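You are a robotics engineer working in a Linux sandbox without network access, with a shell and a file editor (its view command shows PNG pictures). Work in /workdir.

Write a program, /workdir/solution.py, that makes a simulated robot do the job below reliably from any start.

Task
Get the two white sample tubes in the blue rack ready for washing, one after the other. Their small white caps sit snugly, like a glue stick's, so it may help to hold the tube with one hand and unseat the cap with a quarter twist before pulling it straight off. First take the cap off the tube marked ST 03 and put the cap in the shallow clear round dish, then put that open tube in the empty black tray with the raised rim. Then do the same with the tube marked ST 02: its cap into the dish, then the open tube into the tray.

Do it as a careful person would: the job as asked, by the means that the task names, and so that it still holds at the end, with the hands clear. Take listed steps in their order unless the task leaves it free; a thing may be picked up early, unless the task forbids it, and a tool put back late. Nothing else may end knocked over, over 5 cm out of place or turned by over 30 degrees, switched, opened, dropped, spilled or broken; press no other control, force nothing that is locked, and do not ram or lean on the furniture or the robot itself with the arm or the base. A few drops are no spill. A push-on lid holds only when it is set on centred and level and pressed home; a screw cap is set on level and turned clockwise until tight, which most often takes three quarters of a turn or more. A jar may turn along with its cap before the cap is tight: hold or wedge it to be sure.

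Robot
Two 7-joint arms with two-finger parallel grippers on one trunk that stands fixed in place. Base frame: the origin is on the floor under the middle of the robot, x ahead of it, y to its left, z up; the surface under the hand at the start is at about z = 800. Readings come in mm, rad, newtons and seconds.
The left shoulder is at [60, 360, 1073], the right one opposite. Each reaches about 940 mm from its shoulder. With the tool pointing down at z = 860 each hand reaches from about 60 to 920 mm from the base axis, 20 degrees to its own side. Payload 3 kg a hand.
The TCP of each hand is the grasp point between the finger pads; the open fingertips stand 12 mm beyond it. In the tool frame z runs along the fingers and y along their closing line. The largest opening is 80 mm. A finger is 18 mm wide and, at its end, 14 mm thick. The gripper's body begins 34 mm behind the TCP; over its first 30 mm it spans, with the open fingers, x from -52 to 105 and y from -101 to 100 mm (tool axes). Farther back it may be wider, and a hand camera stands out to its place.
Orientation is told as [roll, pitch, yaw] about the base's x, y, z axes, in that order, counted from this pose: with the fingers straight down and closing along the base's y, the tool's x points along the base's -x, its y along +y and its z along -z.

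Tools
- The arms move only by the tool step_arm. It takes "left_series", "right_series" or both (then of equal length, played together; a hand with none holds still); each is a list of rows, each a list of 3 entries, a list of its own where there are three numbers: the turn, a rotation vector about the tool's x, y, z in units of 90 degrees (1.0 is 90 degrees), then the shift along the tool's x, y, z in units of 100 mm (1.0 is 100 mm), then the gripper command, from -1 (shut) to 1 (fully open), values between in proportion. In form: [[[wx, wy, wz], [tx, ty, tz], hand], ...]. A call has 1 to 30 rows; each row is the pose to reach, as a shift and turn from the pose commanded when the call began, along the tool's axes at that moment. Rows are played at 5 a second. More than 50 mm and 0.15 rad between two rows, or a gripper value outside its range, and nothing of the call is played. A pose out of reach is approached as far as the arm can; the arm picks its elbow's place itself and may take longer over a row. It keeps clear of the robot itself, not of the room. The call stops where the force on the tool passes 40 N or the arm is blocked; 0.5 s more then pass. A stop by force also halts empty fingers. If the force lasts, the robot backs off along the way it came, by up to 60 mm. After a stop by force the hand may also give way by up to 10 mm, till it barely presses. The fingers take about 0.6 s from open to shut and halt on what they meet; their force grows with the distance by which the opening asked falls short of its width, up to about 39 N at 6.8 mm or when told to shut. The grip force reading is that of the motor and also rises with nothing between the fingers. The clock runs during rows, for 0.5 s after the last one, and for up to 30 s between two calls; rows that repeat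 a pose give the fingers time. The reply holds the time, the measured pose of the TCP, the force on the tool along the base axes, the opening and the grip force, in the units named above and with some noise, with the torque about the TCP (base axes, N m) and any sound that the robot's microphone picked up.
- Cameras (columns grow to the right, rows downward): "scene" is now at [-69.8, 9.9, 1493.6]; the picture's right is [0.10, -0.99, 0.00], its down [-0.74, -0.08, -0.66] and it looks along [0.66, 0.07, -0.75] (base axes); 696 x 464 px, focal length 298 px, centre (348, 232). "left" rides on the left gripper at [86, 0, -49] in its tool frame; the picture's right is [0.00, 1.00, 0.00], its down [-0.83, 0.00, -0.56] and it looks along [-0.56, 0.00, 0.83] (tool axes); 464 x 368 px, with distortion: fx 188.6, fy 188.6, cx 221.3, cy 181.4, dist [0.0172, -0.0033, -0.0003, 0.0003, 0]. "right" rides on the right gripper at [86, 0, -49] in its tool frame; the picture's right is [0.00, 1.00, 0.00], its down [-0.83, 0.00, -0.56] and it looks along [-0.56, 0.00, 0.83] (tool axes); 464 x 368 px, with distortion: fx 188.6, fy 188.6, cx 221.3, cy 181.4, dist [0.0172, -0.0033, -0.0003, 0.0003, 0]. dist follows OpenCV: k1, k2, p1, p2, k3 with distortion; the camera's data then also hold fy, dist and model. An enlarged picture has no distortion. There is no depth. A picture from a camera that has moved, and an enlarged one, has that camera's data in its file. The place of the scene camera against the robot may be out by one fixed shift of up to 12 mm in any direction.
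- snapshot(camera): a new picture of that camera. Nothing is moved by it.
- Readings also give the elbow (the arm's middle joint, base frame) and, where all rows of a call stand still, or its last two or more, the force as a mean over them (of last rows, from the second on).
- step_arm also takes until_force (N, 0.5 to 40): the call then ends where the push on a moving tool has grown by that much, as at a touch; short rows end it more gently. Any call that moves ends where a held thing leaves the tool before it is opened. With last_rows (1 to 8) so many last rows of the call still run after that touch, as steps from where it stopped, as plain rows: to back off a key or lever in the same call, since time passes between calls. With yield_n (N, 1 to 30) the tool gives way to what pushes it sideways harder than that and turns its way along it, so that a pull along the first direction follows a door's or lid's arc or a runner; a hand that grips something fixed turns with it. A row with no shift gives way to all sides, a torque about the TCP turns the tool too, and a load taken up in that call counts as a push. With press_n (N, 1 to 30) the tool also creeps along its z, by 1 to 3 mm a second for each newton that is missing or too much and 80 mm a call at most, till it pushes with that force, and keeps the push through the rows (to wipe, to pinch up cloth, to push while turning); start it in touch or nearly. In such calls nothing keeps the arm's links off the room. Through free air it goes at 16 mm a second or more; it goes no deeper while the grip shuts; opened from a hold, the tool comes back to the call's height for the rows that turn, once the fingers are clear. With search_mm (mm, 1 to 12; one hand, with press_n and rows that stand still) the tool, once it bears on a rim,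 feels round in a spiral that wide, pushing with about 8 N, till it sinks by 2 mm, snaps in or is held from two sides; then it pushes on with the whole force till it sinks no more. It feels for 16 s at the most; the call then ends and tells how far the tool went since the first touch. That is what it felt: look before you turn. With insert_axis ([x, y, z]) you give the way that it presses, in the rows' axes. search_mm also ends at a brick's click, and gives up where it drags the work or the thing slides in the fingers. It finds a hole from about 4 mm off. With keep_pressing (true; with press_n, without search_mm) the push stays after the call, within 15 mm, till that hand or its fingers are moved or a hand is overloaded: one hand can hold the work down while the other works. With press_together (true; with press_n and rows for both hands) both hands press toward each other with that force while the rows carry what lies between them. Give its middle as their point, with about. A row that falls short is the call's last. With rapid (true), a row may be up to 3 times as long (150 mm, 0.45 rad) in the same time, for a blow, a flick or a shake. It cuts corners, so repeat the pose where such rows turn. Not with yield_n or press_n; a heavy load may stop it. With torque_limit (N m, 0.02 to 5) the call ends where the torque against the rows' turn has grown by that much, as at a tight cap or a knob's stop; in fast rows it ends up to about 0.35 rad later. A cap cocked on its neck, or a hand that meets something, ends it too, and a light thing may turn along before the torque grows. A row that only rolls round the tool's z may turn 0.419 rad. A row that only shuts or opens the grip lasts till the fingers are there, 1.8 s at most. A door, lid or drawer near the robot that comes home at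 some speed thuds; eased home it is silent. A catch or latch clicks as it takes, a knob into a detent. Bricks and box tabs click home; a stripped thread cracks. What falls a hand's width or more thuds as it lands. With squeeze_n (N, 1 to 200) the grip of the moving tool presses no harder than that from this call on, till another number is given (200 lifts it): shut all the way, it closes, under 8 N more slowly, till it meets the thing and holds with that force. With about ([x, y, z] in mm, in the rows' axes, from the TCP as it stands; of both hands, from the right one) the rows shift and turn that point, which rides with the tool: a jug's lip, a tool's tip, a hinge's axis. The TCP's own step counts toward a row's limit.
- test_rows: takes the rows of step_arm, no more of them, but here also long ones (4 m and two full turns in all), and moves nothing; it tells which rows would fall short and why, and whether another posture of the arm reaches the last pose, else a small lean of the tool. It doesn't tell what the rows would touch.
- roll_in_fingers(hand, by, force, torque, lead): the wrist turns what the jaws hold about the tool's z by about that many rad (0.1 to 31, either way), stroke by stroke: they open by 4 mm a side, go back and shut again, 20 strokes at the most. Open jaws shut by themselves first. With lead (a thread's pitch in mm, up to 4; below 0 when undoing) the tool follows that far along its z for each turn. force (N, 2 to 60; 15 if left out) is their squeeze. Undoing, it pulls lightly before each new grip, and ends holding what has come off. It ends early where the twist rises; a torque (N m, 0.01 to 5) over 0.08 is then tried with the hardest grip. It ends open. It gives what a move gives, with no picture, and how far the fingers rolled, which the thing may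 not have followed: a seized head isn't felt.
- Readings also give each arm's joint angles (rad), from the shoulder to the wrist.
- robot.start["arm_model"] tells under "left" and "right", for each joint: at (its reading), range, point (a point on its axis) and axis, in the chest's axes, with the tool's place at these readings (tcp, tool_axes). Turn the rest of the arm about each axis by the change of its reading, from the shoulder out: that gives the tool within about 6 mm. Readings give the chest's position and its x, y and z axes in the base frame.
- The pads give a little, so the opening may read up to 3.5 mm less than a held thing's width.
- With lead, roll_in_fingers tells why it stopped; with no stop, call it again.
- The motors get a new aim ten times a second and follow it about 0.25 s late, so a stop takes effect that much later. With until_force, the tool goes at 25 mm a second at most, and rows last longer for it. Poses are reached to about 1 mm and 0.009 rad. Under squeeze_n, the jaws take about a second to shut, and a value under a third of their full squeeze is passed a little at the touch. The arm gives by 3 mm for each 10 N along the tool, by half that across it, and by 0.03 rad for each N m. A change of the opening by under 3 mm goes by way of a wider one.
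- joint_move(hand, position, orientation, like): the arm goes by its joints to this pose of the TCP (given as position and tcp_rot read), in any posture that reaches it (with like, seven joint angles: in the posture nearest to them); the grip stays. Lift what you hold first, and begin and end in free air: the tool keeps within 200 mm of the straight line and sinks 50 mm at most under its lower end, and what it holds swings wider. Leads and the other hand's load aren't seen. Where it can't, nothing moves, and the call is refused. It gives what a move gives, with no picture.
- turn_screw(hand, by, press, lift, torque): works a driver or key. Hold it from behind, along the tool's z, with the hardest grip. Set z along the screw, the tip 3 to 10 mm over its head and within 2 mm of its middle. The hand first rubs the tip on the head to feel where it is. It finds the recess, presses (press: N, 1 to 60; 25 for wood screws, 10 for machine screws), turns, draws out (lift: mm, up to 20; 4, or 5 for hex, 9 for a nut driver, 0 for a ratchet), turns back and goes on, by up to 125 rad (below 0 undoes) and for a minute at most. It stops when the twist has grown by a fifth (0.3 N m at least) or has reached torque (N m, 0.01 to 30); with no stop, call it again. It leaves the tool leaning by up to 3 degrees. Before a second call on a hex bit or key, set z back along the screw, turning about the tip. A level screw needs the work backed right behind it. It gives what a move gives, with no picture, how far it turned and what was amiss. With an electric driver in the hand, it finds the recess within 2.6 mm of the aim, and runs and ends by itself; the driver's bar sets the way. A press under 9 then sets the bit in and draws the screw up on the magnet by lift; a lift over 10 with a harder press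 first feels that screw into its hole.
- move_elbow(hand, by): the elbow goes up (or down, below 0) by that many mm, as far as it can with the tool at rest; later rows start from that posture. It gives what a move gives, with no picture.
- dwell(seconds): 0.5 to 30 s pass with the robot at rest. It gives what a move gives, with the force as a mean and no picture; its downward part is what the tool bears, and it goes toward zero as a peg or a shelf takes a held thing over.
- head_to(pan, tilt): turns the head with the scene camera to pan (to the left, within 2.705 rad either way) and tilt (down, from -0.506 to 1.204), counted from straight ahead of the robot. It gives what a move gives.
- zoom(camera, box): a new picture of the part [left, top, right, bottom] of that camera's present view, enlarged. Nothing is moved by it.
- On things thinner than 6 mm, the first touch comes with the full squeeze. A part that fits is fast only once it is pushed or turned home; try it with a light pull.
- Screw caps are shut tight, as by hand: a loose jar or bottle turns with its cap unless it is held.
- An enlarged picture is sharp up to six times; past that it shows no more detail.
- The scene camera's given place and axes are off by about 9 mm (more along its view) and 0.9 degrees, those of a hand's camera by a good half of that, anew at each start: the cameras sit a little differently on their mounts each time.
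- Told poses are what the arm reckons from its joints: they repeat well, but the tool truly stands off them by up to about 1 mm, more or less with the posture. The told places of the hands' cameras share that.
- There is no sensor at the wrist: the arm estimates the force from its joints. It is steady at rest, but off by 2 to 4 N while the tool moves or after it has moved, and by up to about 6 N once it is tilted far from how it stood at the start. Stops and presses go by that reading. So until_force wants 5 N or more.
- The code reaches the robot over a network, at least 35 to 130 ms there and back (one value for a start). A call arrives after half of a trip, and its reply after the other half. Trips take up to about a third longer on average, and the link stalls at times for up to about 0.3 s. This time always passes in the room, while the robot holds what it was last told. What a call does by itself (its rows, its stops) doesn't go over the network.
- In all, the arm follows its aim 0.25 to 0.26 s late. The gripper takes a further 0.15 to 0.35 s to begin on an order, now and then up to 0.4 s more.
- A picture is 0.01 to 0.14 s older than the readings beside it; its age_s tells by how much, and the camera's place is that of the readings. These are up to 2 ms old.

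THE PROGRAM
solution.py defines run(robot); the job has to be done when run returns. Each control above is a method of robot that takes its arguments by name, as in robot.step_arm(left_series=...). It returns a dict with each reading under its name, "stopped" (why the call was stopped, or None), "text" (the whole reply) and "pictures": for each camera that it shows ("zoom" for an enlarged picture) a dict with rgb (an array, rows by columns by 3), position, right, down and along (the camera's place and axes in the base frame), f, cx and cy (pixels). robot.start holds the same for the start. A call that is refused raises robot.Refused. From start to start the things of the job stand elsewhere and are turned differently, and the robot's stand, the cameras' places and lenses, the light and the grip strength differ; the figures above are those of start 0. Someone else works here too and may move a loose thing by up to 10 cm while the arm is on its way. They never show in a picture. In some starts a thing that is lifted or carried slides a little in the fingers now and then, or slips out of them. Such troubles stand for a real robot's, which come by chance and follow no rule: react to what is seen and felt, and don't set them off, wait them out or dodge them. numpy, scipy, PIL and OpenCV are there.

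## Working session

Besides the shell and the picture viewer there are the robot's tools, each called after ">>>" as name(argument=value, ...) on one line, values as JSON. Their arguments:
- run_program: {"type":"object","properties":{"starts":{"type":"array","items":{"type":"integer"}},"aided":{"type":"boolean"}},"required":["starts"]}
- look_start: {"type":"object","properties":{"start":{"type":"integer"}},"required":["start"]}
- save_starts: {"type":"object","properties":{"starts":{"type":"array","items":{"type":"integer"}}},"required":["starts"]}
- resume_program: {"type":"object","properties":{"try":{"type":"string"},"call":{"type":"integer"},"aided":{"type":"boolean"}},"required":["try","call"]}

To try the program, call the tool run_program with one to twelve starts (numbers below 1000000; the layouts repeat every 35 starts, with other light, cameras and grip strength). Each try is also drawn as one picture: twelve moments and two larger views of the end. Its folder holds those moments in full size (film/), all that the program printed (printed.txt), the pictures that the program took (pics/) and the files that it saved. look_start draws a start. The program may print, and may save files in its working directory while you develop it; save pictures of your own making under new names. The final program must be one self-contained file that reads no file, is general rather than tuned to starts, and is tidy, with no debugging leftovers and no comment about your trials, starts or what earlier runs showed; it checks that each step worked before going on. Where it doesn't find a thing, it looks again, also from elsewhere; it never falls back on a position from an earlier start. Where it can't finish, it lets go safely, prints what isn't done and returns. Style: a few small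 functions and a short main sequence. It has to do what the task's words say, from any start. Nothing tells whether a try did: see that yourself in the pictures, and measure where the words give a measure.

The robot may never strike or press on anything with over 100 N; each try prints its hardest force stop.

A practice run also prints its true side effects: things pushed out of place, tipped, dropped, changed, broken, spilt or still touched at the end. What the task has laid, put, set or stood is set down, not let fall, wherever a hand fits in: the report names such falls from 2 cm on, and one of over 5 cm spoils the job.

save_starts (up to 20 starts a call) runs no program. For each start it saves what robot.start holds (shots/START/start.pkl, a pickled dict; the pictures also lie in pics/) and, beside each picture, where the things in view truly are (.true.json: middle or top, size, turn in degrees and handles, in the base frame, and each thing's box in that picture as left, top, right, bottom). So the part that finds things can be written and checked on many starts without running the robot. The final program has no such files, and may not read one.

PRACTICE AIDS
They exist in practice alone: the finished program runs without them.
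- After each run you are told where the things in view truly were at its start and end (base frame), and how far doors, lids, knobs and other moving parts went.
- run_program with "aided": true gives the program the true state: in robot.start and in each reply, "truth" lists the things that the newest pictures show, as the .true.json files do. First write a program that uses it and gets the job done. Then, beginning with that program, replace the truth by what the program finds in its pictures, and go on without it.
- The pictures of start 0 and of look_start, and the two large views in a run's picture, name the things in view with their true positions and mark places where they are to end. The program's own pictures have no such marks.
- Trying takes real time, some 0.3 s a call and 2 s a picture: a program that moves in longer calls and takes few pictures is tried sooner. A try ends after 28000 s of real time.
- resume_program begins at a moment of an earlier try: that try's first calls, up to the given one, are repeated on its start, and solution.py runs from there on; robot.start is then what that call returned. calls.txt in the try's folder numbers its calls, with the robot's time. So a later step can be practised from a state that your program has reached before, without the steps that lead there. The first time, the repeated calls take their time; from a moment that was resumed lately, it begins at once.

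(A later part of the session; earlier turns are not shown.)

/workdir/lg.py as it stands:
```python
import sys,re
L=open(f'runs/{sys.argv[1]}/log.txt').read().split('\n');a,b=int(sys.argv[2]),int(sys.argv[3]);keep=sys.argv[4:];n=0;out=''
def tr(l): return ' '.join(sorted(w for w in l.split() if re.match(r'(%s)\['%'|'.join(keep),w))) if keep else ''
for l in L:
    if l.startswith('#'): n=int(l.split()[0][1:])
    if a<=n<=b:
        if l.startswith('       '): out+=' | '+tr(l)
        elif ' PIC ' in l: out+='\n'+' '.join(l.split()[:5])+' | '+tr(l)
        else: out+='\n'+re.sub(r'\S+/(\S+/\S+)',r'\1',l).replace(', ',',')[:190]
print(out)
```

```bash
cd /workdir && sed -n 300,600p main.py
```

```text
def fit_lying(pic, near, reach, others):
    """Fits a lying tube (x, y, heading of its mouth) that is none of the others."""
    def score(poses, slack):
        scores = tube_score(pic, at(poses, LYING), heading(poses[:, 2]) - 0.06 * UP, slack + 1.5)
        for other in others:
            scores -= within(poses, other, (160, 36)) & (abs(np.sin(poses[:, 2] - other[2])) < 0.3)
        return scores
    return search_poses(score, near, reach, 2 * np.pi, (4, 4, 0.08), 0.55)


def fit_propped(pics, near):
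    """Adds to a lying tube's pose the height of its middle and its slope, as it may rest on something."""
    def score(poses, slack):
        middles, axes = poses[:, [0, 1, 3]], unit(heading(poses[:, 2]) + poses[:, 4:] * UP)
        return np.mean([tube_score(pic, middles, axes, slack + 0.5) for pic in pics], 0)
    return search(score, np.r_[near, LYING + 15, 0], (21, 21, 0.15, 24, 0.3), (3, 3, 0.05, 6, 0.1), 0.4)


def fit_held(views):
    """Fits the middle of the tube in the fingers, along the tool's axes; it may have slid toward its foot."""
    def score(middles, slack):
        scores = [band_score(pic, pic["tcp"] + middles @ pic["axes"].T, pic["axes"][:, 0]) for pic in views]
        return np.average(scores, 0, (2, 3)) - 0.0015 * slack * abs(middles[:, 0] + GRIP_ABOVE_MIDDLE)
    return search(score, np.array([-32, 0, -2]), (38, 0, 6), (2, 1, 2), 0.65)


def caps_in(pic, dish):
    spots = dish + points(np.arange(-33, 34, 1.5), np.arange(-33, 34, 1.5), [0])
    spots = spots[np.linalg.norm(spots - dish, axis=1) < DISH_RADIUS - 8]
    scores, caps = cap_score(pic, spots, 0), []
    while scores.max() > CAP_CONTRAST:
        caps.append(spots[scores.argmax()])
        scores[np.linalg.norm(spots - caps[-1], axis=1) < 17] = 0
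    return caps


def new_white_spots(before, now, arms):
    """The four places in these arms' reach that have turned white most clearly between two scene pictures."""
    spots = grid(np.arange(300, 900, 4), np.arange(-650, 600, 4), [BENCH + 12])[:, :, 0]
    old, new = [np.nan_to_num(sample(pic, "white", spots)) for pic in (before, now)]
    gain = new - np.maximum(ndimage.maximum_filter(old, 5), np.median(old))
    in_reach = np.min([distance(spots, arm.shoulder) for arm in arms], 0) < REACH + 50
    gain = ndimage.uniform_filter(np.maximum(gain, 0), 5) * in_reach
    for _ in range(4):
        best = spots[np.unravel_index(gain.argmax(), gain.shape)]
        gain[distance(spots, best) < 70] = 0
        yield best


def plan_release(dish, caps, tubes):
    """The spot in the dish and the hand's axes that keep clear of the rim, the other cap and the tubes."""
    plans = points(np.arange(-20, 21, 2), np.arange(-20, 21, 2), np.linspace(-1.6, 1.6, 33))
    spots, tool_x = dish + at(plans, 0), -heading(plans[:, 2])

    def offset(thing):
        return ((thing - spots) * tool_x).sum(1), ((thing - spots) * np.cross(UP, tool_x)).sum(1)

    def clearance(thing, middle, half_x, half_y):
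        x, y = offset(thing)
        return np.hypot(np.maximum(abs(x - middle) - half_x, 0), np.maximum(abs(y) - half_y, 0)) - CAP_RADIUS

    x, y = offset(dish)
    fingers = [DISH_RADIUS - 3 - np.hypot(abs(x) + 9, abs(y) + 30)]
    fingers += [clearance(cap, -2, 12, 30) for cap in caps or [dish - 14 * tool_x]]
    body = [np.full(len(plans), 35.0)]
    body += [clearance(tube, *part) for tube in tubes for part in ((0, 45, 102), (55, 55, 25))]
    best = (3 * np.min(fingers, 0) + np.min(body, 0) - 10 * abs(plans[:, 2])).argmax()
    return spots[best], down(plans[best, 2])


# ---------------------------------------------------------------- arms

class Arm:
    def __init__(self, robot, name, shoulder):
        self.robot, self.name, self.shoulder = robot, name, at(shoulder, 0)
        self.grip, self.camera_shift = 1.0, np.zeros(3)
        self.note(robot.start)

    def note(self, reply):
        self.position = np.array(reply[self.name + "_position"])
        self.axes = turn("xyz", reply[self.name + "_tcp_rot"]) @ FINGERS_DOWN
        self.width, self.force = reply[self.name + "_grip_width"], np.array(reply[self.name + "_force"])
        return reply

    @property
    def holding(self):
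        return self.grip == -1 and self.width > 10

    def place(self, spots):
        return self.position + spots @ self.axes.T

    def play(self, shift, spin, count, **options):
        """Shifts and turns the tool evenly over so many rows; only a guarded call may stop early."""
        shift, spin = shift @ self.axes / 100, spin @ self.axes / (np.pi / 2)
        rows = [[(spin * i / count).tolist(), (shift * i / count).tolist(), self.grip] for i in range(1, count + 1)]
        reply = self.note(self.robot.step_arm(**{self.name + "_series": rows}, **options))
        if reply["stopped"] and "until_force" not in options:
            raise Trouble(reply["stopped"])
        return reply

    def move(self, position, axes=None, step=40, **options):
        """Goes straight to a pose. Tells whether a guarded move ended at a touch."""
        axes = self.axes if axes is None else axes
        for _ in range(2):
            shift, spin = position - self.position, Rotation.from_matrix(axes @ self.axes.T).as_rotvec()
            count = int(max(np.linalg.norm(shift) / step, np.linalg.norm(spin) / 0.12)) + 1
            touched = bool(self.play(shift, spin, min(count, 30), **options)["stopped"])
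            if touched or np.linalg.norm(position - self.position) < 12:
                return touched
        raise Trouble(f"the {self.name} hand does not reach its place")

    def jump(self, position, axes, posture):
        """Goes to a pose by the joints, ending near this posture; goes straight if the arm finds no such way."""
        angles = Rotation.from_matrix(axes @ FINGERS_DOWN).as_euler("xyz")
        try:
            reply = self.robot.joint_move(hand=self.name, position=[float(v) for v in position],
                                          orientation=angles.tolist(), like=[float(v) for v in posture])
        except self.robot.Refused:
            if self.position[0] > 450:
                return self.move(position, axes)
            self.move(self.position + [100, 0, 0])  # near the trunk the arm lacks room to unfold
            return self.jump(position, axes, posture)
        if self.note(reply)["stopped"]:
            raise Trouble(reply["stopped"])

    def over(self, place):
        """The point at travelling height over a place, or the nearest one in reach."""
        return at(self.shoulder + (place - self.shoulder) * min(1, REACH / distance(place, self.shoulder)), CARRY)

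    def swing_over(self, pose, either_way=True):
        """Goes over a pose (x, y, heading). The hand's yaw is that heading or, if allowed, the opposite one."""
        bearing = np.arctan2(pose[1] - self.shoulder[1], pose[0] - self.shoulder[0])
        mirror, least = (-1, -3.3 if either_way else -3.93) if self.name == "left" else (1, -np.pi / 2)
        yaw = bearing + least + (pose[2] - bearing - least) % (np.pi if either_way else 2 * np.pi)
        posture = [mirror * bearing, -0.1, 0, 2.2, 0, 1, mirror * (bearing - yaw)]
        self.jump(self.over(pose - 25 * heading(yaw)), down(yaw), posture)
        return yaw

    def fingers(self, opening, squeeze=200):
        self.grip = opening / 40 - 1
        self.play(0 * UP, 0 * UP, 2, squeeze_n=squeeze)

    def grasp(self, widest=28):
        """Shuts the fingers, and opens them again unless what they meet is as wide as a tube or a cap."""
        opening = self.width
        self.fingers(0)
        if not 14 < self.width < widest:
            self.fingers(opening)
            raise Trouble(f"the {self.name} hand missed its grasp")

    def rise(self, height=CARRY):
        if height > self.position[2] + 3:
            self.move(at(self.position, height))

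    def look(self, middle=None, reach=None):
        pic = photo(self.robot, self.name, middle, reach)
        return dict(pic, position=pic["position"] + self.axes @ self.camera_shift, tcp=self.position, axes=self.axes)

    def look_from(self, positions, *part):
        views = []
        for position in positions:
            self.move(position)
            views.append(self.look(*part))
        return views

    def calibrate(self):
        """Finds where the hand's camera truly sits from where it sees the finger pads."""
        pic = photo(self.robot, self.name, self.position, (30, 65, 25))
        self.camera_shift, margin = search(partial(pad_score, pic, self), np.zeros(3), (14, 14, 14), (2, 2, 2), 0.5)
        if margin < 0:
            self.move(self.position - [40, 0, 0])
            raise Trouble(f"the {self.name} camera does not see its fingers")

    def edges_between_fingers(self):
        """The edges seen where the top of a held cap would be."""
        spots = self.place(grid(np.arange(-23, 7, 0.5), np.arange(-21, 21, 0.5), [-13])[:, :, 0])
        patch = np.nan_to_num(sample(self.look(self.position, (25, 25, 25)), "light", spots))
        return np.dstack(np.gradient(cv2.GaussianBlur(patch, (0, 0), 1.5)))

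    def lower(self, goal, axes, shortfall, touch=6):
        """Goes gently down to the goal or to a touch, which must not come too early."""
        if not self.move(goal + 30 * UP, axes, step=15, until_force=10):
            self.move(goal, axes, step=3, until_force=touch)
        if self.position[2] > goal[2] + shortfall:
            raise Trouble(f"the {self.name} hand met something on its way down")


# ---------------------------------------------------------------- the job

class Job:
    def __init__(self, robot):
        self.robot, self.left, self.right = robot, Arm(robot, "left", (60, 360)), Arm(robot, "right", (60, -360))
        self.places = {}  # where the rack, the dish and the tray were last seen
        self.seats = {}  # each tube's place in the rack's own axes
        self.standing = {}  # where the tubes that have not been taken out were last seen
        self.bench_before = None  # scene picture from before a thing is taken up
        self.caps_done = 0
        self.laid = []  # where the tubes in the tray were last seen
        self.free_side = None  # points to the half of the tray that is still empty
        self.side_steps = cycle(points((0, -40), (0, -40), [0]))  # so that glare in the dish differs between looks

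    def stage(self):
        """Where the left hand changes between pointing down and pointing at the rack."""
        return at(self.places["rack"], CARRY) + [-170, 60, 0]

    def leave_rack(self):
        left, stage = self.left, self.stage()
        left.move(np.r_[stage[0] + 45, left.position[1:]], step=25)
        left.move(stage, ahead(0.5))

    def park_left(self):
        if np.linalg.norm(self.left.position - LEFT_HOME) > 20:
            if self.left.axes[2, 2] > -0.3:
                self.leave_rack()
            self.left.rise()
            self.left.jump(LEFT_HOME, down(-1.5), [-0.1, -0.3, 0, 2.1, 0, 1.3, -1.6])

    def park(self):
        if np.linalg.norm(self.right.position - RIGHT_HOME) > 20:
            self.right.rise()
            self.right.move(RIGHT_HOME, down(0))
        self.park_left()

    def overview(self, pan=0.0):
        self.park()
        self.robot.head_to(pan=pan, tilt=0.85)
        return photo(self.robot, "scene")

    def survey(self, name, fit, enlarge=False):
        """Finds a thing with the scene camera, looking ahead first and then to either side."""
        for pan, ys in ((0.0, (-420, -140, 140, 420)), (-0.6, (-650, -400)), (0.6, (400, 650))):
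            pic = self.overview(pan)
            place, margin = best_of(fit(photo(self.robot, "scene", tile, (190, 190, 0)) if enlarge else pic, tile, 140)
                                    for tile in points((440, 720), ys, [BENCH]))
            if margin > 0:
                self.places[name] = place
                return place
        raise Trouble(f"the {name} is not found")

    def find_dish(self):
        self.survey("dish", partial(fit_dish, radius_error=2, enough=0.62), enlarge=True)

    def face_rack(self):
        """Brings the left hand before the rack. Gives the rack's middle and axes."""
        rack = self.survey("rack", fit_rack)
        self.left.jump(self.stage(), ahead(0.5), [0.9, 0.1, -0.1, 2.3, -1.7, 0.8, -0.9])
        self.left.fingers(50)
        rack, margin = fit_rack(self.left.look(), rack, 144)
        if margin < 0:
            raise Trouble("the rack is not where it was seen")
        self.places["rack"] = rack
        return at(rack, STANDING), turn("z", rack[2] % np.pi)

    def views_of(self, middle, half_width, back, sides):
        views = []
        for side in sides:
            if self.left.move(middle + [-back, side, 17], ahead(0), until_force=15):
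                raise Trouble("the left hand met something before the rack")
            views.append(self.left.look(middle + 37 * UP, (20, half_width, 70)))
        return views

    def inspect(self, near):
        """Looks closely for a standing tube. Gives its middle, or None if there is none, and the views."""
        views = self.views_of(near, 30, 85, (65, -20))
        tube, margin = fit_standing(views, near, 20)
        return tube if min(margin, fit_standing(views[-1:], tube, 0)[1]) > 0 else None, views

    def read_labels(self):
        rack, axes = self.face_rack()
        views = self.views_of(rack, 135, 125, (70, -70))
        first, _ = fit_standing(views, rack, 130)
        fits = [fit_standing(views, first + n * SOCKET_PITCH * axes[:, 0], 12) for n in range(-3, 4)]
        looks = [self.inspect(tube) for tube, margin in fits[::-1] if margin > 0]
        self.standing = {read_mark(views[-1], tube): tube for tube, views in looks if tube is not None}
        self.seats = {mark: (tube - rack) @ axes for mark, tube in self.standing.items()}
        if len(self.seats) < len(LAST_FIGURES):
            raise Trouble("the two labels are not found")

    def stand_up(self, middle, foot):
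        """Rights a tube that leans in its socket, holding it so lightly that it can swivel in the fingers."""
        left, grip = self.left, at(foot + 1.3 * (middle - foot), STANDING + 28)
        left.fingers(40)
        left.move(np.r_[left.position[0], grip[1:]], step=12)
        left.move(grip, step=12)
        left.fingers(0, squeeze=4)
        left.move(at(foot, grip[2] + 3), step=4)
        left.fingers(50)
        left.move(left.position - [85, 0, 0], step=12)

    def landing_places(self, seat):
        """Where a tube that has slipped out seems to have landed on its foot: before the rack, or on it."""
        stations, fits = points([455], seat[1] + np.array([160, 30]), [CARRY]), []
        for near, height_error in ((seat + [-165, 30, -8], 4), (seat + [-30, 0, 12], 20)):
            views = self.left.look_from(stations, near + 60 * UP, (75, 80, 30))
            fits.append(best_of(fit_standing(views, part, 24, height_error, self.standing.values())
                                for part in near + points((-46, 0, 46), (-46, 0, 46), [0])))
        return [tube for tube, margin in fits if margin > -0.06]

    def find_tube(self, mark):
        """Brings the left hand before a standing tube. Only one that has been taken out may be missing."""
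```

```bash
cd /workdir && sed -n 600,900p main.py
```

```text
        """Brings the left hand before a standing tube. Only one that has been taken out may be missing."""
        rack, axes = self.face_rack()
        seat = rack + axes @ self.seats[mark]
        for place in [seat] if mark in self.standing else self.landing_places(seat) + [seat]:
            tube, views = self.inspect(place)
            if tube is not None:
                self.standing[mark] = tube
                return tube, views[-1]
        pose, margin = fit_leaning(views, seat, [place for name, place in self.standing.items() if name != mark])
        if margin > 0:
            self.stand_up(pose[:2], pose[2:])
            raise Trouble("the tube leans in its socket")
        if mark in self.standing:
            raise Trouble("the tube is not where it was seen")
        return None, None

    def grip_tube(self, tube, height, dip):
        self.left.move(at(tube, height) - [3.5, 0, 0], ahead(dip), step=12)
        self.left.grasp()

    def twist_off(self, tube):
        """Grips the cap aslant, which gives the pads a purchase on it, twists it and pulls it straight up."""
        right, aslant = self.right, down(0.3) @ turn("x", 0.21)
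        right.fingers(50)
        right.move(at(tube, BENCH + 330) - [0, 50, 0], down(0.3))
        right.move(at(tube, BENCH + 250), aslant)
        right.move(at(tube, BENCH + 188), aslant, step=12)
        right.grasp()
        right.play(0 * UP, 1.67 * UP, 16)
        pull = 20
        for _ in range(20):
            backed_off = right.play(pull * UP, 0 * UP, min(pull, 10), until_force=40)["stopped"]
            if not backed_off and right.force[2] > -8:
                return right.rise()
            pull = 15 if backed_off else 3
        raise Trouble("the cap does not come off")

    def release_tube(self):
        """Lets go with the tube back down in its socket. Rising before backing away keeps it from following a pad."""
        left = self.left
        left.move(at(left.position, HOLD), step=3, until_force=8)
        left.fingers(50)
        left.move(left.position + 20 * UP, step=4)

    def uncap(self, mark):
        self.bench_before = self.bench_before or self.overview()
        tube, view = self.find_tube(mark)
        if is_capped(view, tube):
            self.grip_tube(tube, HOLD, 0.04)
            try:
                self.twist_off(tube)
                if not self.right.holding:
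                    raise Trouble("the cap is not in the fingers")
            except Trouble:
                self.right.fingers(50)
                raise
            finally:
                self.release_tube()

    def pick_up_cap(self):
        right = self.right
        for spot in new_white_spots(self.bench_before, self.overview(), [right]):
            _, axes = plan_release(spot, [], self.standing.values())
            right.move(right.over(spot), axes)
            cap, margin = fit_cap(right.look(spot, (110, 110, 0)), spot, 66)
            astray = distance(cap, self.places["dish"]) > DISH_RADIUS
            if margin > 0 and astray and not within(cap, self.places["rack"], RACK[:2]):
                right.fingers(44)
                right.move(right.over(cap), axes)
                right.lower(at(cap, BENCH + 80), axes, 5)
                cap, _ = fit_cap(right.look(), cap, 24)
                right.lower(at(cap, BENCH + 15), axes, 5)
                right.grasp()
                return right.rise()
        raise Trouble("the cap fell and is not found")

    def look_into_dish(self):
        """Finds the dish from above, following it if it has moved. Gives its place and the caps in it."""
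        right = self.right
        for _ in range(3):
            dish = self.places["dish"]
            right.rise()
            right.move(right.over(dish + next(self.side_steps)), plan_release(dish, [], self.standing.values())[1])
            pic = right.look(dish, (170, 170, 0))
            dish, margin = fit_dish(pic, dish, 130)
            if margin > 0:
                self.places["dish"] = dish
                return dish, caps_in(pic, dish)
            self.find_dish()
        raise Trouble("the dish is not where it was seen")

    def lower_cap(self):
        """Brings the held cap down on a free spot in the dish."""
        right = self.right
        dish, caps = self.look_into_dish()
        spot, axes = plan_release(dish, caps[:self.caps_done], self.standing.values())
        right.move(right.over(spot), axes)
        right.move(at(spot, BENCH + 100), axes, step=25)
        close, margin = fit_dish(right.look(), dish, 12)
        if margin < 0 or distance(close, dish) > 10:
            raise Trouble("the dish has moved")
        right.lower(at(spot + close - dish, BENCH + 18), axes, 7)

    def release_cap(self):
        """Opens the fingers, and stays low in the dish for as long as the light cap clings to a pad."""
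        right = self.right
        held = right.edges_between_fingers()[6:-6, 16:-16]
        right.fingers(31)
        right.rise(right.position[2] + 6)
        for _ in range(20):
            if cv2.matchTemplate(right.edges_between_fingers(), held, cv2.TM_CCOEFF_NORMED).max() < 0.55:
                break
            self.robot.dwell(seconds=5)
        right.move(right.position + 25 * UP, step=5)
        right.rise()

    def cap_arrived(self):
        return len(self.look_into_dish()[1]) > self.caps_done

    def put_cap(self):
        self.park_left()
        if not self.right.holding and not self.cap_arrived():
            self.pick_up_cap()
        if self.right.holding:
            self.lower_cap()
            self.release_cap()
        if not self.cap_arrived():
            raise Trouble("the cap is not seen in the dish")
        self.caps_done, self.bench_before = self.caps_done + 1, None

    def roll_clear(self, arm, middle, axis, tray):
        """Pushes a lying tube away from the tray's wall by its foot, which stands higher than the rim."""
        foot, across = middle - (TUBE_HALF - 5) * axis, unit(np.cross(UP, axis))
        inward = across * np.sign(across @ (tray - middle))
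        arm.fingers(70)
        arm.move(arm.over(foot))
        arm.lower(at(foot, BENCH + TRAY[2] + 15), arm.axes, 5)
        arm.move(arm.position + inward * (65 if within(middle, tray, TRAY_FLOOR) else -65), until_force=10)
        arm.rise()

    def grasp_lying(self, arm, middle, axis, tray):
        """Takes a lying tube at a place where there is room for both fingers."""
        tool_x, fingers = arm.axes[:, 0], points((-11, 11), (-32, 32), [0]) @ arm.axes.T
        axes = Rotation.from_rotvec(np.cross(tool_x, axis) / (tool_x @ axis)).as_matrix() @ arm.axes
        grips = [grip for grip in middle + np.outer((GRIP_ABOVE_MIDDLE, 50, 30, -5), axis)
                 if within(grip + fingers, tray, TRAY_FLOOR).all() or not within(grip + fingers, tray, TRAY[:2]).any()]
        if not grips:
            self.roll_clear(arm, middle, axis, tray)
        for grip in grips:
            arm.fingers(34)
            arm.move(arm.over(grip))
            arm.lower(grip, axes, np.inf)
            if arm.position[2] < grip[2] + 8:
                arm.grasp(widest=18.8)
                return arm.rise()
            arm.rise()
        raise Trouble("the fingers find no room beside the fallen tube")

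    def lift_lying(self, arm, spot):
        """Picks up a tube that lies near this spot. Tells whether there is one."""
        arm.swing_over(at(spot, -1.5))
        pic = arm.look()
        tube, margin = fit_lying(pic, spot, 90, self.laid)
        if margin < -0.15:
            return False
        yaw = arm.swing_over(tube + np.pi * UP, either_way=arm is self.right)
        either_side = [arm.over(tube + side * heading(yaw + np.pi / 2)) for side in (-70, 70)]
        tube, margin = fit_propped(arm.look_from(either_side, at(tube, LYING), (110, 110, 30)), tube)
        if margin > 0:
            tray, _ = fit_tray(pic, self.places["tray"], 60)
            self.grasp_lying(arm, at(tube, tube[3]), unit(heading(tube[2]) + tube[4] * UP), tray)
        return margin > 0

    def pass_to_left(self):
        """The right hand lays its tube down before the rack, where there is most room, and the left takes it."""
        right, spots = self.right, at(self.places["rack"], 0) + points([-135], np.arange(-60, 190, 20), [0])
        room = np.minimum(distance(spots, self.places["tray"]) - 90, distance(spots, self.places["dish"]))
        right.swing_over(spots[room.argmax()])
        right.lower(at(right.position, LYING - 3), right.axes, 30, touch=12)
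        right.fingers(32)
        self.park()
        if not self.lift_lying(self.left, spots[room.argmax()]):
            raise Trouble("the tube is not where it was laid")

    def pick_up_tube(self):
        arms = self.left, self.right
        for spot in new_white_spots(self.bench_before, self.overview(), arms):
            self.park()
            if self.lift_lying(min(arms, key=lambda arm: max(distance(spot, arm.shoulder), EASY_REACH)), spot):
                return
        raise Trouble("the tube fell and is not found")

    def take_tube(self, mark):
        left = self.left
        self.bench_before = self.bench_before or self.overview()
        tube, _ = self.find_tube(mark)
        if tube is None:
            return self.pick_up_tube()
        self.grip_tube(tube, tube[2] + GRIP_ABOVE_MIDDLE, 0)
        del self.standing[mark]
        left.move(at(left.position, CARRY), step=15)
        self.leave_rack()

    def look_past_tube(self):
        """A picture from the left hand in which the held tube is blanked out of the black layer."""
        pic = self.left.look()
        outline = self.left.place(np.array([[-100, -15, 0], [-100, 15, 0], [110, 12, 0], [110, -12, 0]]))
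        cv2.fillConvexPoly(pic["black"], np.int32(np.transpose(pixels(pic, outline))), np.nan)
        return pic

    def over_tray(self, tray):
        """Finds the tray from one side, where the held tube does not hide it, and once more from low above it."""
        left = self.left
        yaw = left.swing_over(tray)
        across = heading(yaw + np.pi / 2)
        left.move(at(tray, CARRY + 20) - 20 * heading(yaw) + across * np.copysign(195, across @ (MID_BENCH - tray)))
        far = self.look_past_tube()
        tray, margin = fit_tray(far, tray, 140)
        if margin > 0:
            yaw += (tray[2] - yaw + np.pi / 2) % np.pi - np.pi / 2
            for height in (CARRY, BENCH + 120):
                left.move(at(tray, height) - 25 * heading(yaw), down(yaw), step=25)
            close = self.look_past_tube()
            if fit_tray(close, tray, 10)[1] > 0:
                return fit_tray(close, tray, 10, far)[0], yaw, (far, close)
        raise Trouble("the tray is not where it was seen")

    def lay_tube(self, tray):
        """Lays the held tube lengthwise in a free half of the tray. Gives the tray's pose and that half's middle."""
        left = self.left
        tray, yaw, views = self.over_tray(tray)
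        axes, across = down(yaw) @ turn("y", -0.05), heading(yaw + np.pi / 2)
        side = tray - self.places["rack"] if self.free_side is None else self.free_side
        lane = across * np.copysign(33, across @ side)
        middle, margin = fit_held(views)
        along = middle[0] if margin > 0 else -np.mean(NECK)  # the neck is hidden once it has slid between the pads
        goal = at(tray, LYING - 3) + lane - along * axes[:, 0]
        left.move(goal + 70 * UP, axes)
        if not left.holding:
            raise Trouble("the tube slipped out of the fingers")
        left.lower(goal, axes, 17, touch=12)  # firmly enough to level a tube that hangs askew in the fingers
        left.fingers(32)
        left.rise()
        return tray, lane

    def put_tube(self, mark):
        tray = self.survey("tray", fit_tray)
        if not self.left.holding and not self.right.holding:
            self.take_tube(mark)
        if self.right.holding:
            self.pass_to_left()
        tray, lane = self.lay_tube(tray)
        pic = self.left.look()
        tray, tray_margin = fit_tray(pic, tray, 120)
        tube, margin = fit_lying(pic, tray + lane, 90, [tray - lane for _ in self.laid])
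        ends = tube + np.outer([-TUBE_HALF, TUBE_HALF], heading(tube[2]))
        if min(margin, tray_margin) < 0 or not within(ends, tray, TRAY_FLOOR).all():
            raise Trouble("the tube is not seen lying in the tray")
        self.laid, self.free_side, self.bench_before = self.laid + [tube], tray - tube, None

    def finish(self):
        """Sets down whatever is still held and takes both hands clear."""
        self.park()
        for arm in (self.right, self.left):
            if arm.holding:
                arm.lower(at(arm.position, BENCH + 15), arm.axes, np.inf)
                arm.fingers(40)
        self.park()

    def attempt(self, step, *args):
        """Runs a step, which looks afresh each time, until it works. Gives the last trouble if it never does."""
        for _ in range(8):
            try:
                return step(*args)
            except (Trouble, self.robot.Refused) as trouble:
                last = str(trouble)
        return last


def run(robot):
    job = Job(robot)
    steps = [("check the left camera", job.left.calibrate), ("check the right camera", job.right.calibrate),
             ("find the dish", job.find_dish), ("read the labels", job.read_labels)]
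    for mark in ("ST 03", "ST 02"):
        steps += [(f"take the cap off {mark}", partial(job.uncap, mark)),
                  (f"put the cap of {mark} in the dish", job.put_cap),
                  (f"put {mark} in the tray", partial(job.put_tube, mark))]
    for index, (_, step) in enumerate(steps):
        trouble = job.attempt(step)
        if trouble:
            print(f"Stopped: {trouble}. Not done:", "; ".join(name for name, _ in steps[index:]))
            break
    if job.attempt(job.finish):
        print("Not done: take the hands clear")
```

```bash
cd /workdir && cat l2.sh; cat dev.py; cat fault_mix.py; sh l2.sh 058_start175 340 390 tube tray | cut -c1-260
```

```text
python lg.py "$@" | cut -c1-260 | sed 's/q\[[^]]*\]//; s/STOP stopped in row/STOP/; s/(left hand).*|/|/; s/(right hand).*|/|/'


# ================= development wrapper
import pickle as _pk, sys as _sys, traceback as _tb
_log=open('log.txt','w');_SH=[];_last={};_truth={}
def _p(*a): print(*a,file=_log,flush=True)
def _where():
    f=_sys._getframe(2);n=[]
    while f:
        if f.f_globals is globals() and not f.f_code.co_name.startswith(('_','<')) and f.f_code.co_name not in('run','attempt','photo','look','play','move'): n.append(f.f_code.co_name)
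        f=f.f_back
    return n[:3][::-1]
def _where2(): return _where()
def _short(r):
    return ' '.join(f"{t['name'].split()[-1]}{[int(v) for v in t['centre']]}/{int(t['yaw'])}/{t['tilt']}".replace(' ','') for t in r.get('truth',[]) if t['name'] in('sample tube','tube cap','petri dish','black tube tray','blue tube rack') and 'centre' in t and 'tilt' in t)
class _Proxy:
    def __init__(s,r): s._r=r;_last.update(r.start)
    def __getattr__(s,n):
        a=getattr(s._r,n)
        if n in('start','Refused'): return a
        def _call(**k):
            try: r=a(**k)
            except s._r.Refused as e: _p('TROUBLE refused',n,e,k.get('position'));raise
            w=_where();_last['n']=_last.get('n',0)+1
            if n in('snapshot','zoom'):
                c=k['camera'];h=c if c!='scene' else 'left'
                if n=='zoom': _SH.pop()
                _SH.append(dict(tag=w[-1] if w else '',path=w,cam=c,pic=list(r['pictures'].values())[0],truth=r.get('truth',[]),pos=np.array(_last[h+'_position']),axes=turn('xyz',_last[h+'_tcp_rot'])@FINGERS_DOWN,width=_last[h+'_grip_width'],shift=_truth.get(c)))
                if n=='snapshot': _p('#%d'%_last['n'],'PIC',len(_SH)-1,c,'/'.join(w),_short(r))
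            else:
                _last.update(r);h='left' if 'left_series' in k or k.get('hand')=='left' else 'right'
                extra=[f'{q}:{v}'[:160] for q,v in r.items() if not q.startswith(('left_','right_','chest','head','stopped','stops so','left joints','right joints')) and q not in('t','text','truth','pictures')]
                _p('#%d'%_last['n'],r['t'],h,'/'.join(w),n if n!='step_arm' else '',r[h+'_position'],'F',r[h+'_force'],'w',r[h+'_grip_width'],r[h+'_finger_force'],'q'+str(np.round(r[h+'_joint angles'],1).tolist()).replace(' ','') if h=='left' else '','STOP '+r['stopped'][:110] if r['stopped'] else '',*extra)
                if r.get('truth'): _p('      ',_short(r))
            return r
        return _call
def _wrap(name):
    f=globals()[name]
    def _g(*a,**k):
        r=f(*a,**k)
        if not(name.startswith('fit_') and r[1]<-.08 and 'survey' in _where2()): _p('   FIT',name,*[np.round(np.float64(v),2).tolist() for v in (r if isinstance(r,tuple) else (r,))],*[v for v in a if isinstance(v,str)])
        return r
    globals()[name]=_g
for _n in [n for n in list(globals()) if n.startswith('fit_') or n in('caps_in','is_capped')]: _wrap(_n)
_cal=Arm.calibrate
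def _cal2(s,*a): _cal(s,*a);_truth[s.name]=s.camera_shift;_p('   CAL',s.name,s.camera_shift)
Arm.calibrate=_cal2
def _tinit(s,*a): Exception.__init__(s,*a);_p('TROUBLE',*a)
Trouble.__init__=_tinit
_run=run
def run(robot):
    try: _run(_Proxy(robot));_p('END')
    except Exception: _p('CRASH',_tb.format_exc())
    finally: _pk.dump(_SH,open('shots.pkl','wb'))

_rng=np.random.default_rng();_which=int(_rng.integers(2));_cnt={};_kind=_rng.choice(['rack','way','way','cap'])
def _drop(l,w=21):
    _cnt[0]=1;_p('TROUBLE injected drop',_kind,_which,l.position)
    l.fingers(w);l.fingers(w);l.fingers(0)
    if not l.holding: raise Trouble('left the tool')
_lr=Job.leave_rack
def _lr2(s):
    l=s.left
    if l.holding and len(s.laid)==_which and not _cnt and _kind=='rack':
        f=_rng.uniform(.1,2);st=s.stage();a=np.r_[st[0]+45,l.position[1:]]
        l.move(l.position+min(f,1)*(a-l.position),step=25)
        if f>1: l.move(a+(f-1)*(st-a),ahead(.5*(f-1)))
        _drop(l)
    return _lr(s)
Job.leave_rack=_lr2
_ot=Job.over_tray
def _ot2(s,tray):
    l=s.left
    if len(s.laid)==_which and not _cnt and _kind=='way':
        f=_rng.uniform(0,.6);l.swing_over(tray+at(s.stage()-tray,0)*f+[0,0,_rng.uniform(-.5,.5)]);_drop(l,24)
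    return _ot(s,tray)
Job.over_tray=_ot2
_lc=Job.lower_cap
def _lc2(s):
    r=s.right
    if s.caps_done==_which and not _cnt and _kind=='cap':
        r.move(r.position+at(s.places['dish']-r.position,0)*_rng.uniform(.4,1));_drop(r,40)
    return _lc(s)
Job.lower_cap=_lc2

#340 PIC 87 left find_tube/inspect/views_of | tray[468,238,812]/24/0 tube[445,191,826]/60/99 tube[458,236,817]/-135/94
#342 517.9 left inspect/views_of  [599.7,-118.8,920.4] F [0.6,-1.1,-2.3] w 50.0 0.1   | tray[468,238,812]/24/0 tube[445,191,826]/60/99 tube[458,236,817]/-135/94
#343 PIC 88 left find_tube/inspect/views_of | tray[468,238,812]/24/0 tube[445,191,826]/60/99 tube[458,236,817]/-135/94
   FIT fit_standing [688.0,-86.0,899.5] -0.23
   FIT fit_standing [688.0,-86.0,899.5] -0.24
   FIT fit_leaning [661.5,-125.12,678.25,-96.5] -0.1
#345 520.1 left park_left/leave_rack  [555.6,-118.5,919.8] F [1.4,-0.7,-3.0] w 50.0 0.1   | tray[468,238,812]/24/0 tube[445,191,826]/60/99 tube[458,236,817]/-135/94
#346 521.6 left park_left/leave_rack  [509.8,-8.9,1059.8] F [0.8,-0.2,-0.3] w 50.0 0.1   | tray[468,238,812]/24/0 tube[445,191,826]/60/99 tube[458,236,817]/-135/94
#347 524.6 left park_left/jump joint_move [469.9,399.7,1179.9] F [-0.5,-0.4,-1.3] w 50.0 0.0   | tray[468,238,812]/24/0 tube[445,191,826]/60/99 tube[458,236,817]/-135/94
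#348 525.7 right pick_up_tube/overview head_to [480.2,-400.8,1220.3] F [-0.3,-0.6,0.0] w 30.6 0.0   | tray[468,238,812]/24/0 tube[445,191,826]/60/99 tube[458,236,817]/-135/94
#349 PIC 89 scene take_tube/pick_up_tube/overview | tray[468,238,812]/24/0 tube[445,191,826]/60/99 tube[458,236,817]/-135/94
#350 527.3 left swing_over/jump joint_move [474.4,226.6,1059.3] F [-0.9,-0.4,0.0] w 50.0 0.0   | tray[468,238,812]/24/0 tube[445,191,826]/60/99 tube[458,236,817]/-135/94
#351 PIC 90 left take_tube/pick_up_tube/lift_lying | tray[468,238,812]/24/0 tube[445,191,826]/60/99 tube[458,236,817]/-135/94
   FIT fit_lying [457.0,235.25,2.21] 0.3
#352 530.2 left swing_over/jump joint_move [442.2,255.2,1060.2] F [-1.3,-1.2,1.0] w 50.0 0.1   | tray[468,238,812]/24/0 tube[445,191,826]/60/99 tube[458,236,817]/-135/94
#353 531.2 left lift_lying/look_from  [400.6,194.4,1060.0] F [-0.3,0.3,0.7] w 50.0 0.1   | tray[468,238,812]/24/0 tube[445,191,826]/60/99 tube[458,236,817]/-135/94
#354 PIC 91 left pick_up_tube/lift_lying/look_from | tray[468,238,812]/24/0 tube[445,191,826]/60/99 tube[458,236,817]/-135/94
#356 532.7 left lift_lying/look_from  [513.4,276.4,1059.1] F [-1.5,-1.1,0.7] w 50.0 0.1   | tray[468,238,812]/24/0 tube[445,191,826]/60/99 tube[458,236,817]/-135/94
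#357 PIC 92 left pick_up_tube/lift_lying/look_from | tray[468,238,812]/24/0 tube[445,191,826]/60/99 tube[458,236,817]/-135/94
   FIT fit_propped [457.94,235.25,2.21,818.5,-0.08] 0.38
   FIT fit_tray [468.12,236.88,1.99] 0.44
#359 537.9 left grasp_lying/fingers  [513.4,276.4,1059.1] F [-1.4,-1.3,0.5] w 33.8 0.1   | tray[468,238,812]/24/0 tube[445,191,826]/60/99 tube[458,236,817]/-135/94
#360 538.8 left lift_lying/grasp_lying  [451.5,242.7,1060.6] F [-0.3,-0.3,0.0] w 33.8 0.1   | tray[468,238,812]/24/0 tube[445,191,826]/60/99 tube[458,236,817]/-135/94
#361 547.9 left grasp_lying/lower  [451.5,243.7,847.9] F [0.6,0.7,0.8] w 33.8 0.0   | tray[468,238,812]/24/0 tube[445,191,826]/60/99 tube[458,236,817]/-135/94
#362 549.8 left grasp_lying/lower  [451.9,243.5,837.2] F [-0.4,-1.7,0.4] w 33.8 0.1  STOP 6 | tray[468,238,812]/24/0 tube[444,190,826]/46/99 tube[458,236,817]/-1
#363 551.5 left grasp_lying/rise  [450.6,244.4,1059.2] F [0.3,-0.2,0.0] w 33.8 0.2   | tray[468,238,812]/24/0 tube[444,190,826]/46/99 tube[458,236,817]/-135/94
#364 552.5 left grasp_lying/fingers  [450.6,244.3,1059.7] F [-0.4,-0.8,0.4] w 33.8 0.0   | tray[468,238,812]/24/0 tube[444,190,826]/46/99 tube[458,236,817]/-135/94
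#365 553.2 left lift_lying/grasp_lying  [428.3,274.5,1059.4] F [-0.5,-1.2,0.4] w 33.8 0.1   | tray[468,238,812]/24/0 tube[444,190,826]/46/99 tube[458,236,817]/-135/94
#366 562.3 left grasp_lying/lower  [428.2,275.8,845.6] F [0.2,-0.6,1.5] w 33.8 0.1   | tray[468,238,812]/24/0 tube[444,190,826]/46/99 tube[458,236,817]/-135/94
#367 565.4 left grasp_lying/lower  [428.7,274.9,816.1] F [-0.9,0.6,2.7] w 33.8 0.0  STOP 11 | tray[468,238,812]/24/0 tube[444,190,826]/46/99 tube[458,236,817]/-1
#368 566.8 left grasp/fingers  [427.8,275.1,816.2] F [-0.6,0.8,1.8] w 16.3 23.9   | tray[468,238,812]/24/0 tube[444,190,826]/46/99 tube[458,235,817]/-134/94
#369 568.7 left grasp_lying/rise  [427.5,275.4,1059.2] F [-0.7,-1.2,-1.0] w 16.3 23.5   | tray[468,238,812]/24/0 tube[444,190,826]/46/99 tube[458,236,1060]/-135/94
#370 569.8 left swing_over/jump joint_move [438.6,253.7,1060.2] F [-0.9,0.8,-1.3] w 16.3 24.2   | tray[468,238,812]/24/0 tube[444,190,826]/46/99 tube[458,208,1057]/-159/90
#371 571.5 left lay_tube/over_tray  [621.2,320.3,1080.2] F [-0.5,-0.2,-0.6] w 16.3 24.1   | tray[468,238,812]/24/0 tube[444,190,826]/46/99 tube[640,275,1077]/-159/89
#372 PIC 93 left lay_tube/over_tray/look_past_tube | tray[468,238,812]/24/0 tube[444,190,826]/46/99 tube[640,275,1077]/-159/89
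   FIT fit_tray [468.75,236.88,1.98] 0.35
#373 573.8 left lay_tube/over_tray  [458.7,259.5,1060.3] F [0.4,-0.6,-0.3] w 16.3 24.6   | tray[468,238,812]/24/0 tube[444,190,826]/46/99 tube[479,214,1057]/-158/89
#374 575.6 left lay_tube/over_tray  [459.2,259.1,920.0] F [0.1,-1.6,-1.2] w 16.3 24.1   | tray[468,238,812]/24/0 tube[444,190,826]/46/99 tube[480,214,917]/-157/90
#375 PIC 94 left lay_tube/over_tray/look_past_tube | tray[468,238,812]/24/0 tube[444,190,826]/46/99 tube[480,214,917]/-157/90
   FIT fit_tray [468.12,238.75,2.0] 0.31
   FIT fit_tray [469.38,236.25,2.0] 0.31
   FIT fit_held [-48.0,0.0,0.0] 0.33
#376 576.8 left put_tube/lay_tube  [479.8,293.5,881.9] F [-1.1,-2.2,-1.2] w 16.3 24.0   | tray[468,238,812]/24/0 tube[444,190,826]/46/99 tube[500,248,882]/-150/92
#377 579.0 left lay_tube/lower  [481.2,293.7,840.8] F [0.2,-0.7,0.0] w 16.3 23.9   | tray[468,238,812]/24/0 tube[444,190,826]/46/99 tube[501,248,841]/-150/92
#378 581.8 left lay_tube/lower  [480.1,292.8,816.3] F [-0.2,0.6,0.6] w 16.2 24.4  STOP 10 | tray[468,238,812]/24/0 tube[444,190,826]/46/99 tube[500,247,817]/-1
#379 583.1 left lay_tube/fingers  [480.3,292.8,816.3] F [0.0,0.2,-0.4] w 32.1 0.2   | tray[468,238,812]/24/0 tube[444,190,826]/46/99 tube[500,247,817]/-147/94
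#380 585.1 left lay_tube/rise  [479.5,292.3,1060.1] F [-0.1,-0.4,-0.2] w 32.1 0.1   | tray[468,238,812]/24/0 tube[444,190,826]/46/99 tube[500,247,817]/-147/94
#381 PIC 95 left put_tube | tray[468,238,812]/24/0 tube[444,190,826]/46/99 tube[500,247,817]/-147/94
   FIT fit_tray [468.12,237.5,1.99] 0.39
   FIT fit_lying [499.36,246.48,1.99] 0.2
#382 588.3 left park_left/jump joint_move [470.4,399.9,1179.9] F [0.1,-2.3,0.9] w 32.1 0.0   | tray[468,238,812]/24/0 tube[444,190,826]/46/99 tube[500,247,817]/-147/94
END
```

```bash
cd /workdir && grep -n "TROUBLE" runs/058_start175/log.txt; sh l2.sh 058_start175 312 332 tube tray | cut -c1-260; grep -n "lay_tube/rise" -A1 runs/058_start175/log.txt | cut -c1-300
```

```text
358:TROUBLE injected drop way 1 [ 455.   184.2 1059.7]
365:TROUBLE left the tool
459:TROUBLE the fingers find no room beside the fallen tube
580:TROUBLE the fingers find no room beside the fallen tube

#312 469.4 left grasp_lying/lower  [441.1,258.8,835.7] F [0.5,-1.2,1.6] w 33.8 0.0  STOP 7 | tray[468,238,812]/24/0 tube[446,192,826]/57/99 tube[458,236,817]/-1
#313 471.2 left grasp_lying/rise  [439.9,258.7,1059.9] F [-1.2,0.1,-0.7] w 33.8 0.2   | tray[468,238,812]/24/0 tube[445,191,826]/60/99 tube[458,236,817]/-135/94
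#314 472.1 left grasp_lying/fingers  [439.9,258.7,1059.8] F [-1.7,-0.7,-0.1] w 33.8 0.1   | tray[468,238,812]/24/0 tube[445,191,826]/60/99 tube[458,236,817]/-135/94
#315 472.9 left lift_lying/grasp_lying  [460.9,230.8,1060.1] F [0.0,-0.1,-0.1] w 33.8 0.0   | tray[468,238,812]/24/0 tube[445,191,826]/60/99 tube[458,236,817]/-135/94
#316 481.9 left grasp_lying/lower  [461.2,231.0,848.3] F [-0.5,-0.6,1.1] w 33.8 0.0   | tray[468,238,812]/24/0 tube[445,191,826]/60/99 tube[458,236,817]/-135/94
#317 483.5 left grasp_lying/lower  [462.1,230.8,841.0] F [0.4,0.2,2.7] w 33.8 0.0  STOP 5 | tray[468,238,812]/24/0 tube[445,191,826]/58/99 tube[458,236,817]/-1
#318 485.3 left grasp_lying/rise  [460.6,231.2,1058.9] F [0.1,0.4,-0.1] w 33.8 0.2   | tray[468,238,812]/24/0 tube[445,191,826]/60/99 tube[458,236,817]/-135/94
TROUBLE the fingers find no room beside the fallen tube
#319 487.2 left park_left/jump joint_move [470.3,399.9,1180.0] F [-0.1,-0.2,-1.2] w 33.8 0.2   | tray[468,238,812]/24/0 tube[445,191,826]/60/99 tube[458,236,817]/-135/94
#320 488.3 right survey/overview head_to [480.2,-400.8,1220.3] F [-0.4,-0.6,-0.4] w 30.6 0.0   | tray[468,238,812]/24/0 tube[445,191,826]/60/99 tube[458,236,817]/-135/94
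#321 PIC 80 scene put_tube/survey/overview | tray[468,238,812]/24/0 tube[445,191,826]/60/99 tube[458,236,817]/-135/94
   FIT fit_tray [447.5,230.0,1.95] 0.13
   FIT fit_tray [474.38,280.0,0.49] -0.07
   FIT fit_tray [703.75,-82.5,1.6] -0.07
#322 491.7 right survey/overview head_to [480.2,-400.8,1220.3] F [-0.3,-0.6,-0.3] w 30.6 0.1   | tray[468,238,812]/24/0 tube[445,191,826]/60/99 tube[458,236,817]/-135/94
#323 PIC 81 scene face_rack/survey/overview | tray[468,238,812]/24/0 tube[445,191,826]/60/99 tube[458,236,817]/-135/94
   FIT fit_rack [668.5,-72.25,1.59] 0.1
   FIT fit_rack [664.75,4.5,1.68] -0.06
#324 496.3 left face_rack/jump joint_move [498.2,-12.5,1059.4] F [-0.3,-0.4,0.5] w 33.8 0.0   | tray[468,238,812]/24/0 tube[445,191,826]/60/99 tube[458,236,817]/-135/94
#325 497.7 left face_rack/fingers  [498.4,-12.3,1059.9] F [-0.4,-0.3,-0.2] w 50.0 0.0   | tray[468,238,812]/24/0 tube[445,191,826]/60/99 tube[458,236,817]/-135/94
#326 PIC 82 left take_tube/find_tube/face_rack | tray[468,238,812]/24/0 tube[445,191,826]/60/99 tube[458,236,817]/-135/94
   FIT fit_rack [680.5,-67.75,1.58] 0.33
#327 499.2 left landing_places/look_from  [455.0,61.4,1060.8] F [0.5,-1.2,-0.8] w 50.0 0.0   | tray[468,238,812]/24/0 tube[445,191,826]/60/99 tube[458,236,817]/-135/94
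#328 PIC 83 left find_tube/landing_places/look_from | tray[468,238,812]/24/0 tube[445,191,826]/60/99 tube[458,236,817]/-135/94
#330 500.7 left landing_places/look_from  [454.8,-69.5,1058.7] F [-0.7,0.0,-0.8] w 50.0 0.0   | tray[468,238,812]/24/0 tube[445,191,826]/60/99 tube[458,236,817]/-135/94
#331 PIC 84 left find_tube/landing_places/look_from | tray[468,238,812]/24/0 tube[445,191,826]/60/99 tube[458,236,817]/-135/94
   FIT fit_standing [473.25,-118.75,895.5] -0.22
   FIT fit_standing [449.75,-48.0,891.25] -0.27
   FIT fit_standing [465.5,-3.25,899.0] -0.17
   FIT fit_standing [496.25,-123.0,893.0] -0.28
   FIT fit_standing [543.75,-63.5,899.0] -0.27
   FIT fit_standing [498.5,-8.5,892.0] -0.27
   FIT fit_standing [589.75,-131.0,899.0] -0.2
   FIT fit_standing [589.75,-45.0,897.25] -0.19
   FIT fit_standing [589.0,-44.25,898.75] -0.18
220:#134 189.7 left put_tube/lay_tube/rise  [434.8, 232.8, 1059.2] F [-0.9, -1.7, -0.7] w 32.1 0.0 q[0.4,-0.5,-0.1,2.6,-0.0,1.0,-0.8] 
221-       tube[435,222,817]/24/94 dish[529,-448,807]/149/0 tube[684,-98,903]/-80/0 tray[469,239,812]/25/0 cap[520,-446,812]/-128/0 cap[684,-98,995]/-80/0
--
706:#380 585.1 left put_tube/lay_tube/rise  [479.5, 292.3, 1060.1] F [-0.1, -0.4, -0.2] w 32.1 0.1 q[0.3,-0.4,-0.2,2.5,-0.0,1.0,-1.0] 
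707-       tube[500,247,817]/-147/94 dish[529,-448,807]/149/0 tube[444,190,826]/46/99 tray[468,238,812]/24/0 cap[520,-446,812]/-128/0 cap[546,-445,812]/-90/0
```

```bash
cd /workdir && sh l2.sh 058_start175 205 222 tube tray | cut -c1-220 | tail -22; awk 'length>120{print FILENAME": "FNR": "length}' main.py; python3 -m pyflakes main.py 2>&1 | head; cat main.py dev.py > solution.py
```

```text
#209 305.8 left swing_over/jump joint_move [455.0,184.2,1059.7] F [-1.6,-2.3,0.3] w 17.2 23.9   | tray[469,239,812]/25/0 tube[435,222,817]/24/94 tube[460,174,1055]/26/90
TROUBLE injected drop way 1 [ 455.   184.2 1059.7]
#210 307.1 left lay_tube/fingers  [455.1,184.1,1059.7] F [-0.9,-1.6,0.7] w 24.1 0.1   heard:thud | tray[468,238,812]/24/0 tube[425,186,826]/34/99 tube[435,222,817]/24/94
#211 308.1 left lay_tube/fingers  [455.1,184.1,1059.7] F [-0.9,-1.5,0.6] w 24.1 0.0   | tray[468,238,812]/24/0 tube[425,186,826]/34/99 tube[435,222,817]/24/94
#212 309.5 left lay_tube/fingers  [455.1,184.1,1059.7] F [-1.3,-1.5,0.8] w 0.0 18.0   | tray[468,238,812]/24/0 tube[425,186,826]/34/99 tube[435,222,817]/24/94
TROUBLE left the tool
#213 311.6 left park_left/jump joint_move [469.7,400.2,1180.5] F [-0.3,-0.9,0.2] w 0.0 18.3   | tray[468,238,812]/24/0 tube[425,186,826]/34/99 tube[435,222,817]/24/94
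#214 312.6 right survey/overview head_to [480.2,-400.7,1220.3] F [-0.2,-0.3,-0.8] w 30.6 0.1   | tray[468,238,812]/24/0 tube[425,186,826]/34/99 tube[435,222,817]/24/94
#215 PIC 54 scene put_tube/survey/overview | tray[468,238,812]/24/0 tube[425,186,826]/34/99 tube[435,222,817]/24/94
   FIT fit_tray [443.12,224.38,2.04] 0.15
   FIT fit_tray [474.38,280.0,0.49] -0.07
   FIT fit_tray [703.75,-81.88,1.6] -0.07
#216 316.1 right survey/overview head_to [480.2,-400.7,1220.3] F [0.0,0.2,-1.0] w 30.6 0.1   | tray[468,238,812]/24/0 tube[425,186,826]/34/99 tube[435,222,817]/24/94
#217 PIC 55 scene face_rack/survey/overview | tray[468,238,812]/24/0 tube[425,186,826]/34/99 tube[435,222,817]/24/94
   FIT fit_rack [668.5,-72.25,1.59] 0.1
   FIT fit_rack [664.75,4.5,1.68] -0.06
#218 321.0 left face_rack/jump joint_move [498.0,-12.1,1059.6] F [1.1,-0.9,-1.5] w 0.0 18.4   | tray[468,238,812]/24/0 tube[425,186,826]/34/99 tube[435,222,817]/24/94
#219 322.6 left face_rack/fingers  [498.1,-12.0,1059.7] F [1.0,-1.4,-1.4] w 50.0 0.0   | tray[468,238,812]/24/0 tube[425,186,826]/34/99 tube[435,222,817]/24/94
#220 PIC 56 left take_tube/find_tube/face_rack | tray[468,238,812]/24/0 tube[425,186,826]/34/99 tube[435,222,817]/24/94
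   FIT fit_rack [680.5,-67.75,1.58] 0.33
#221 324.1 left landing_places/look_from  [455.3,60.7,1060.7] F [0.4,-1.4,-1.1] w 50.0 0.0   | tray[468,238,812]/24/0 tube[425,186,826]/34/99 tube[435,222,817]/24/94
#222 PIC 57 left find_tube/landing_places/look_from | tray[468,238,812]/24/0 tube[425,186,826]/34/99 tube[435,222,817]/24/94
main.py: 157: 121
python3.13: No module named pyflakes
```

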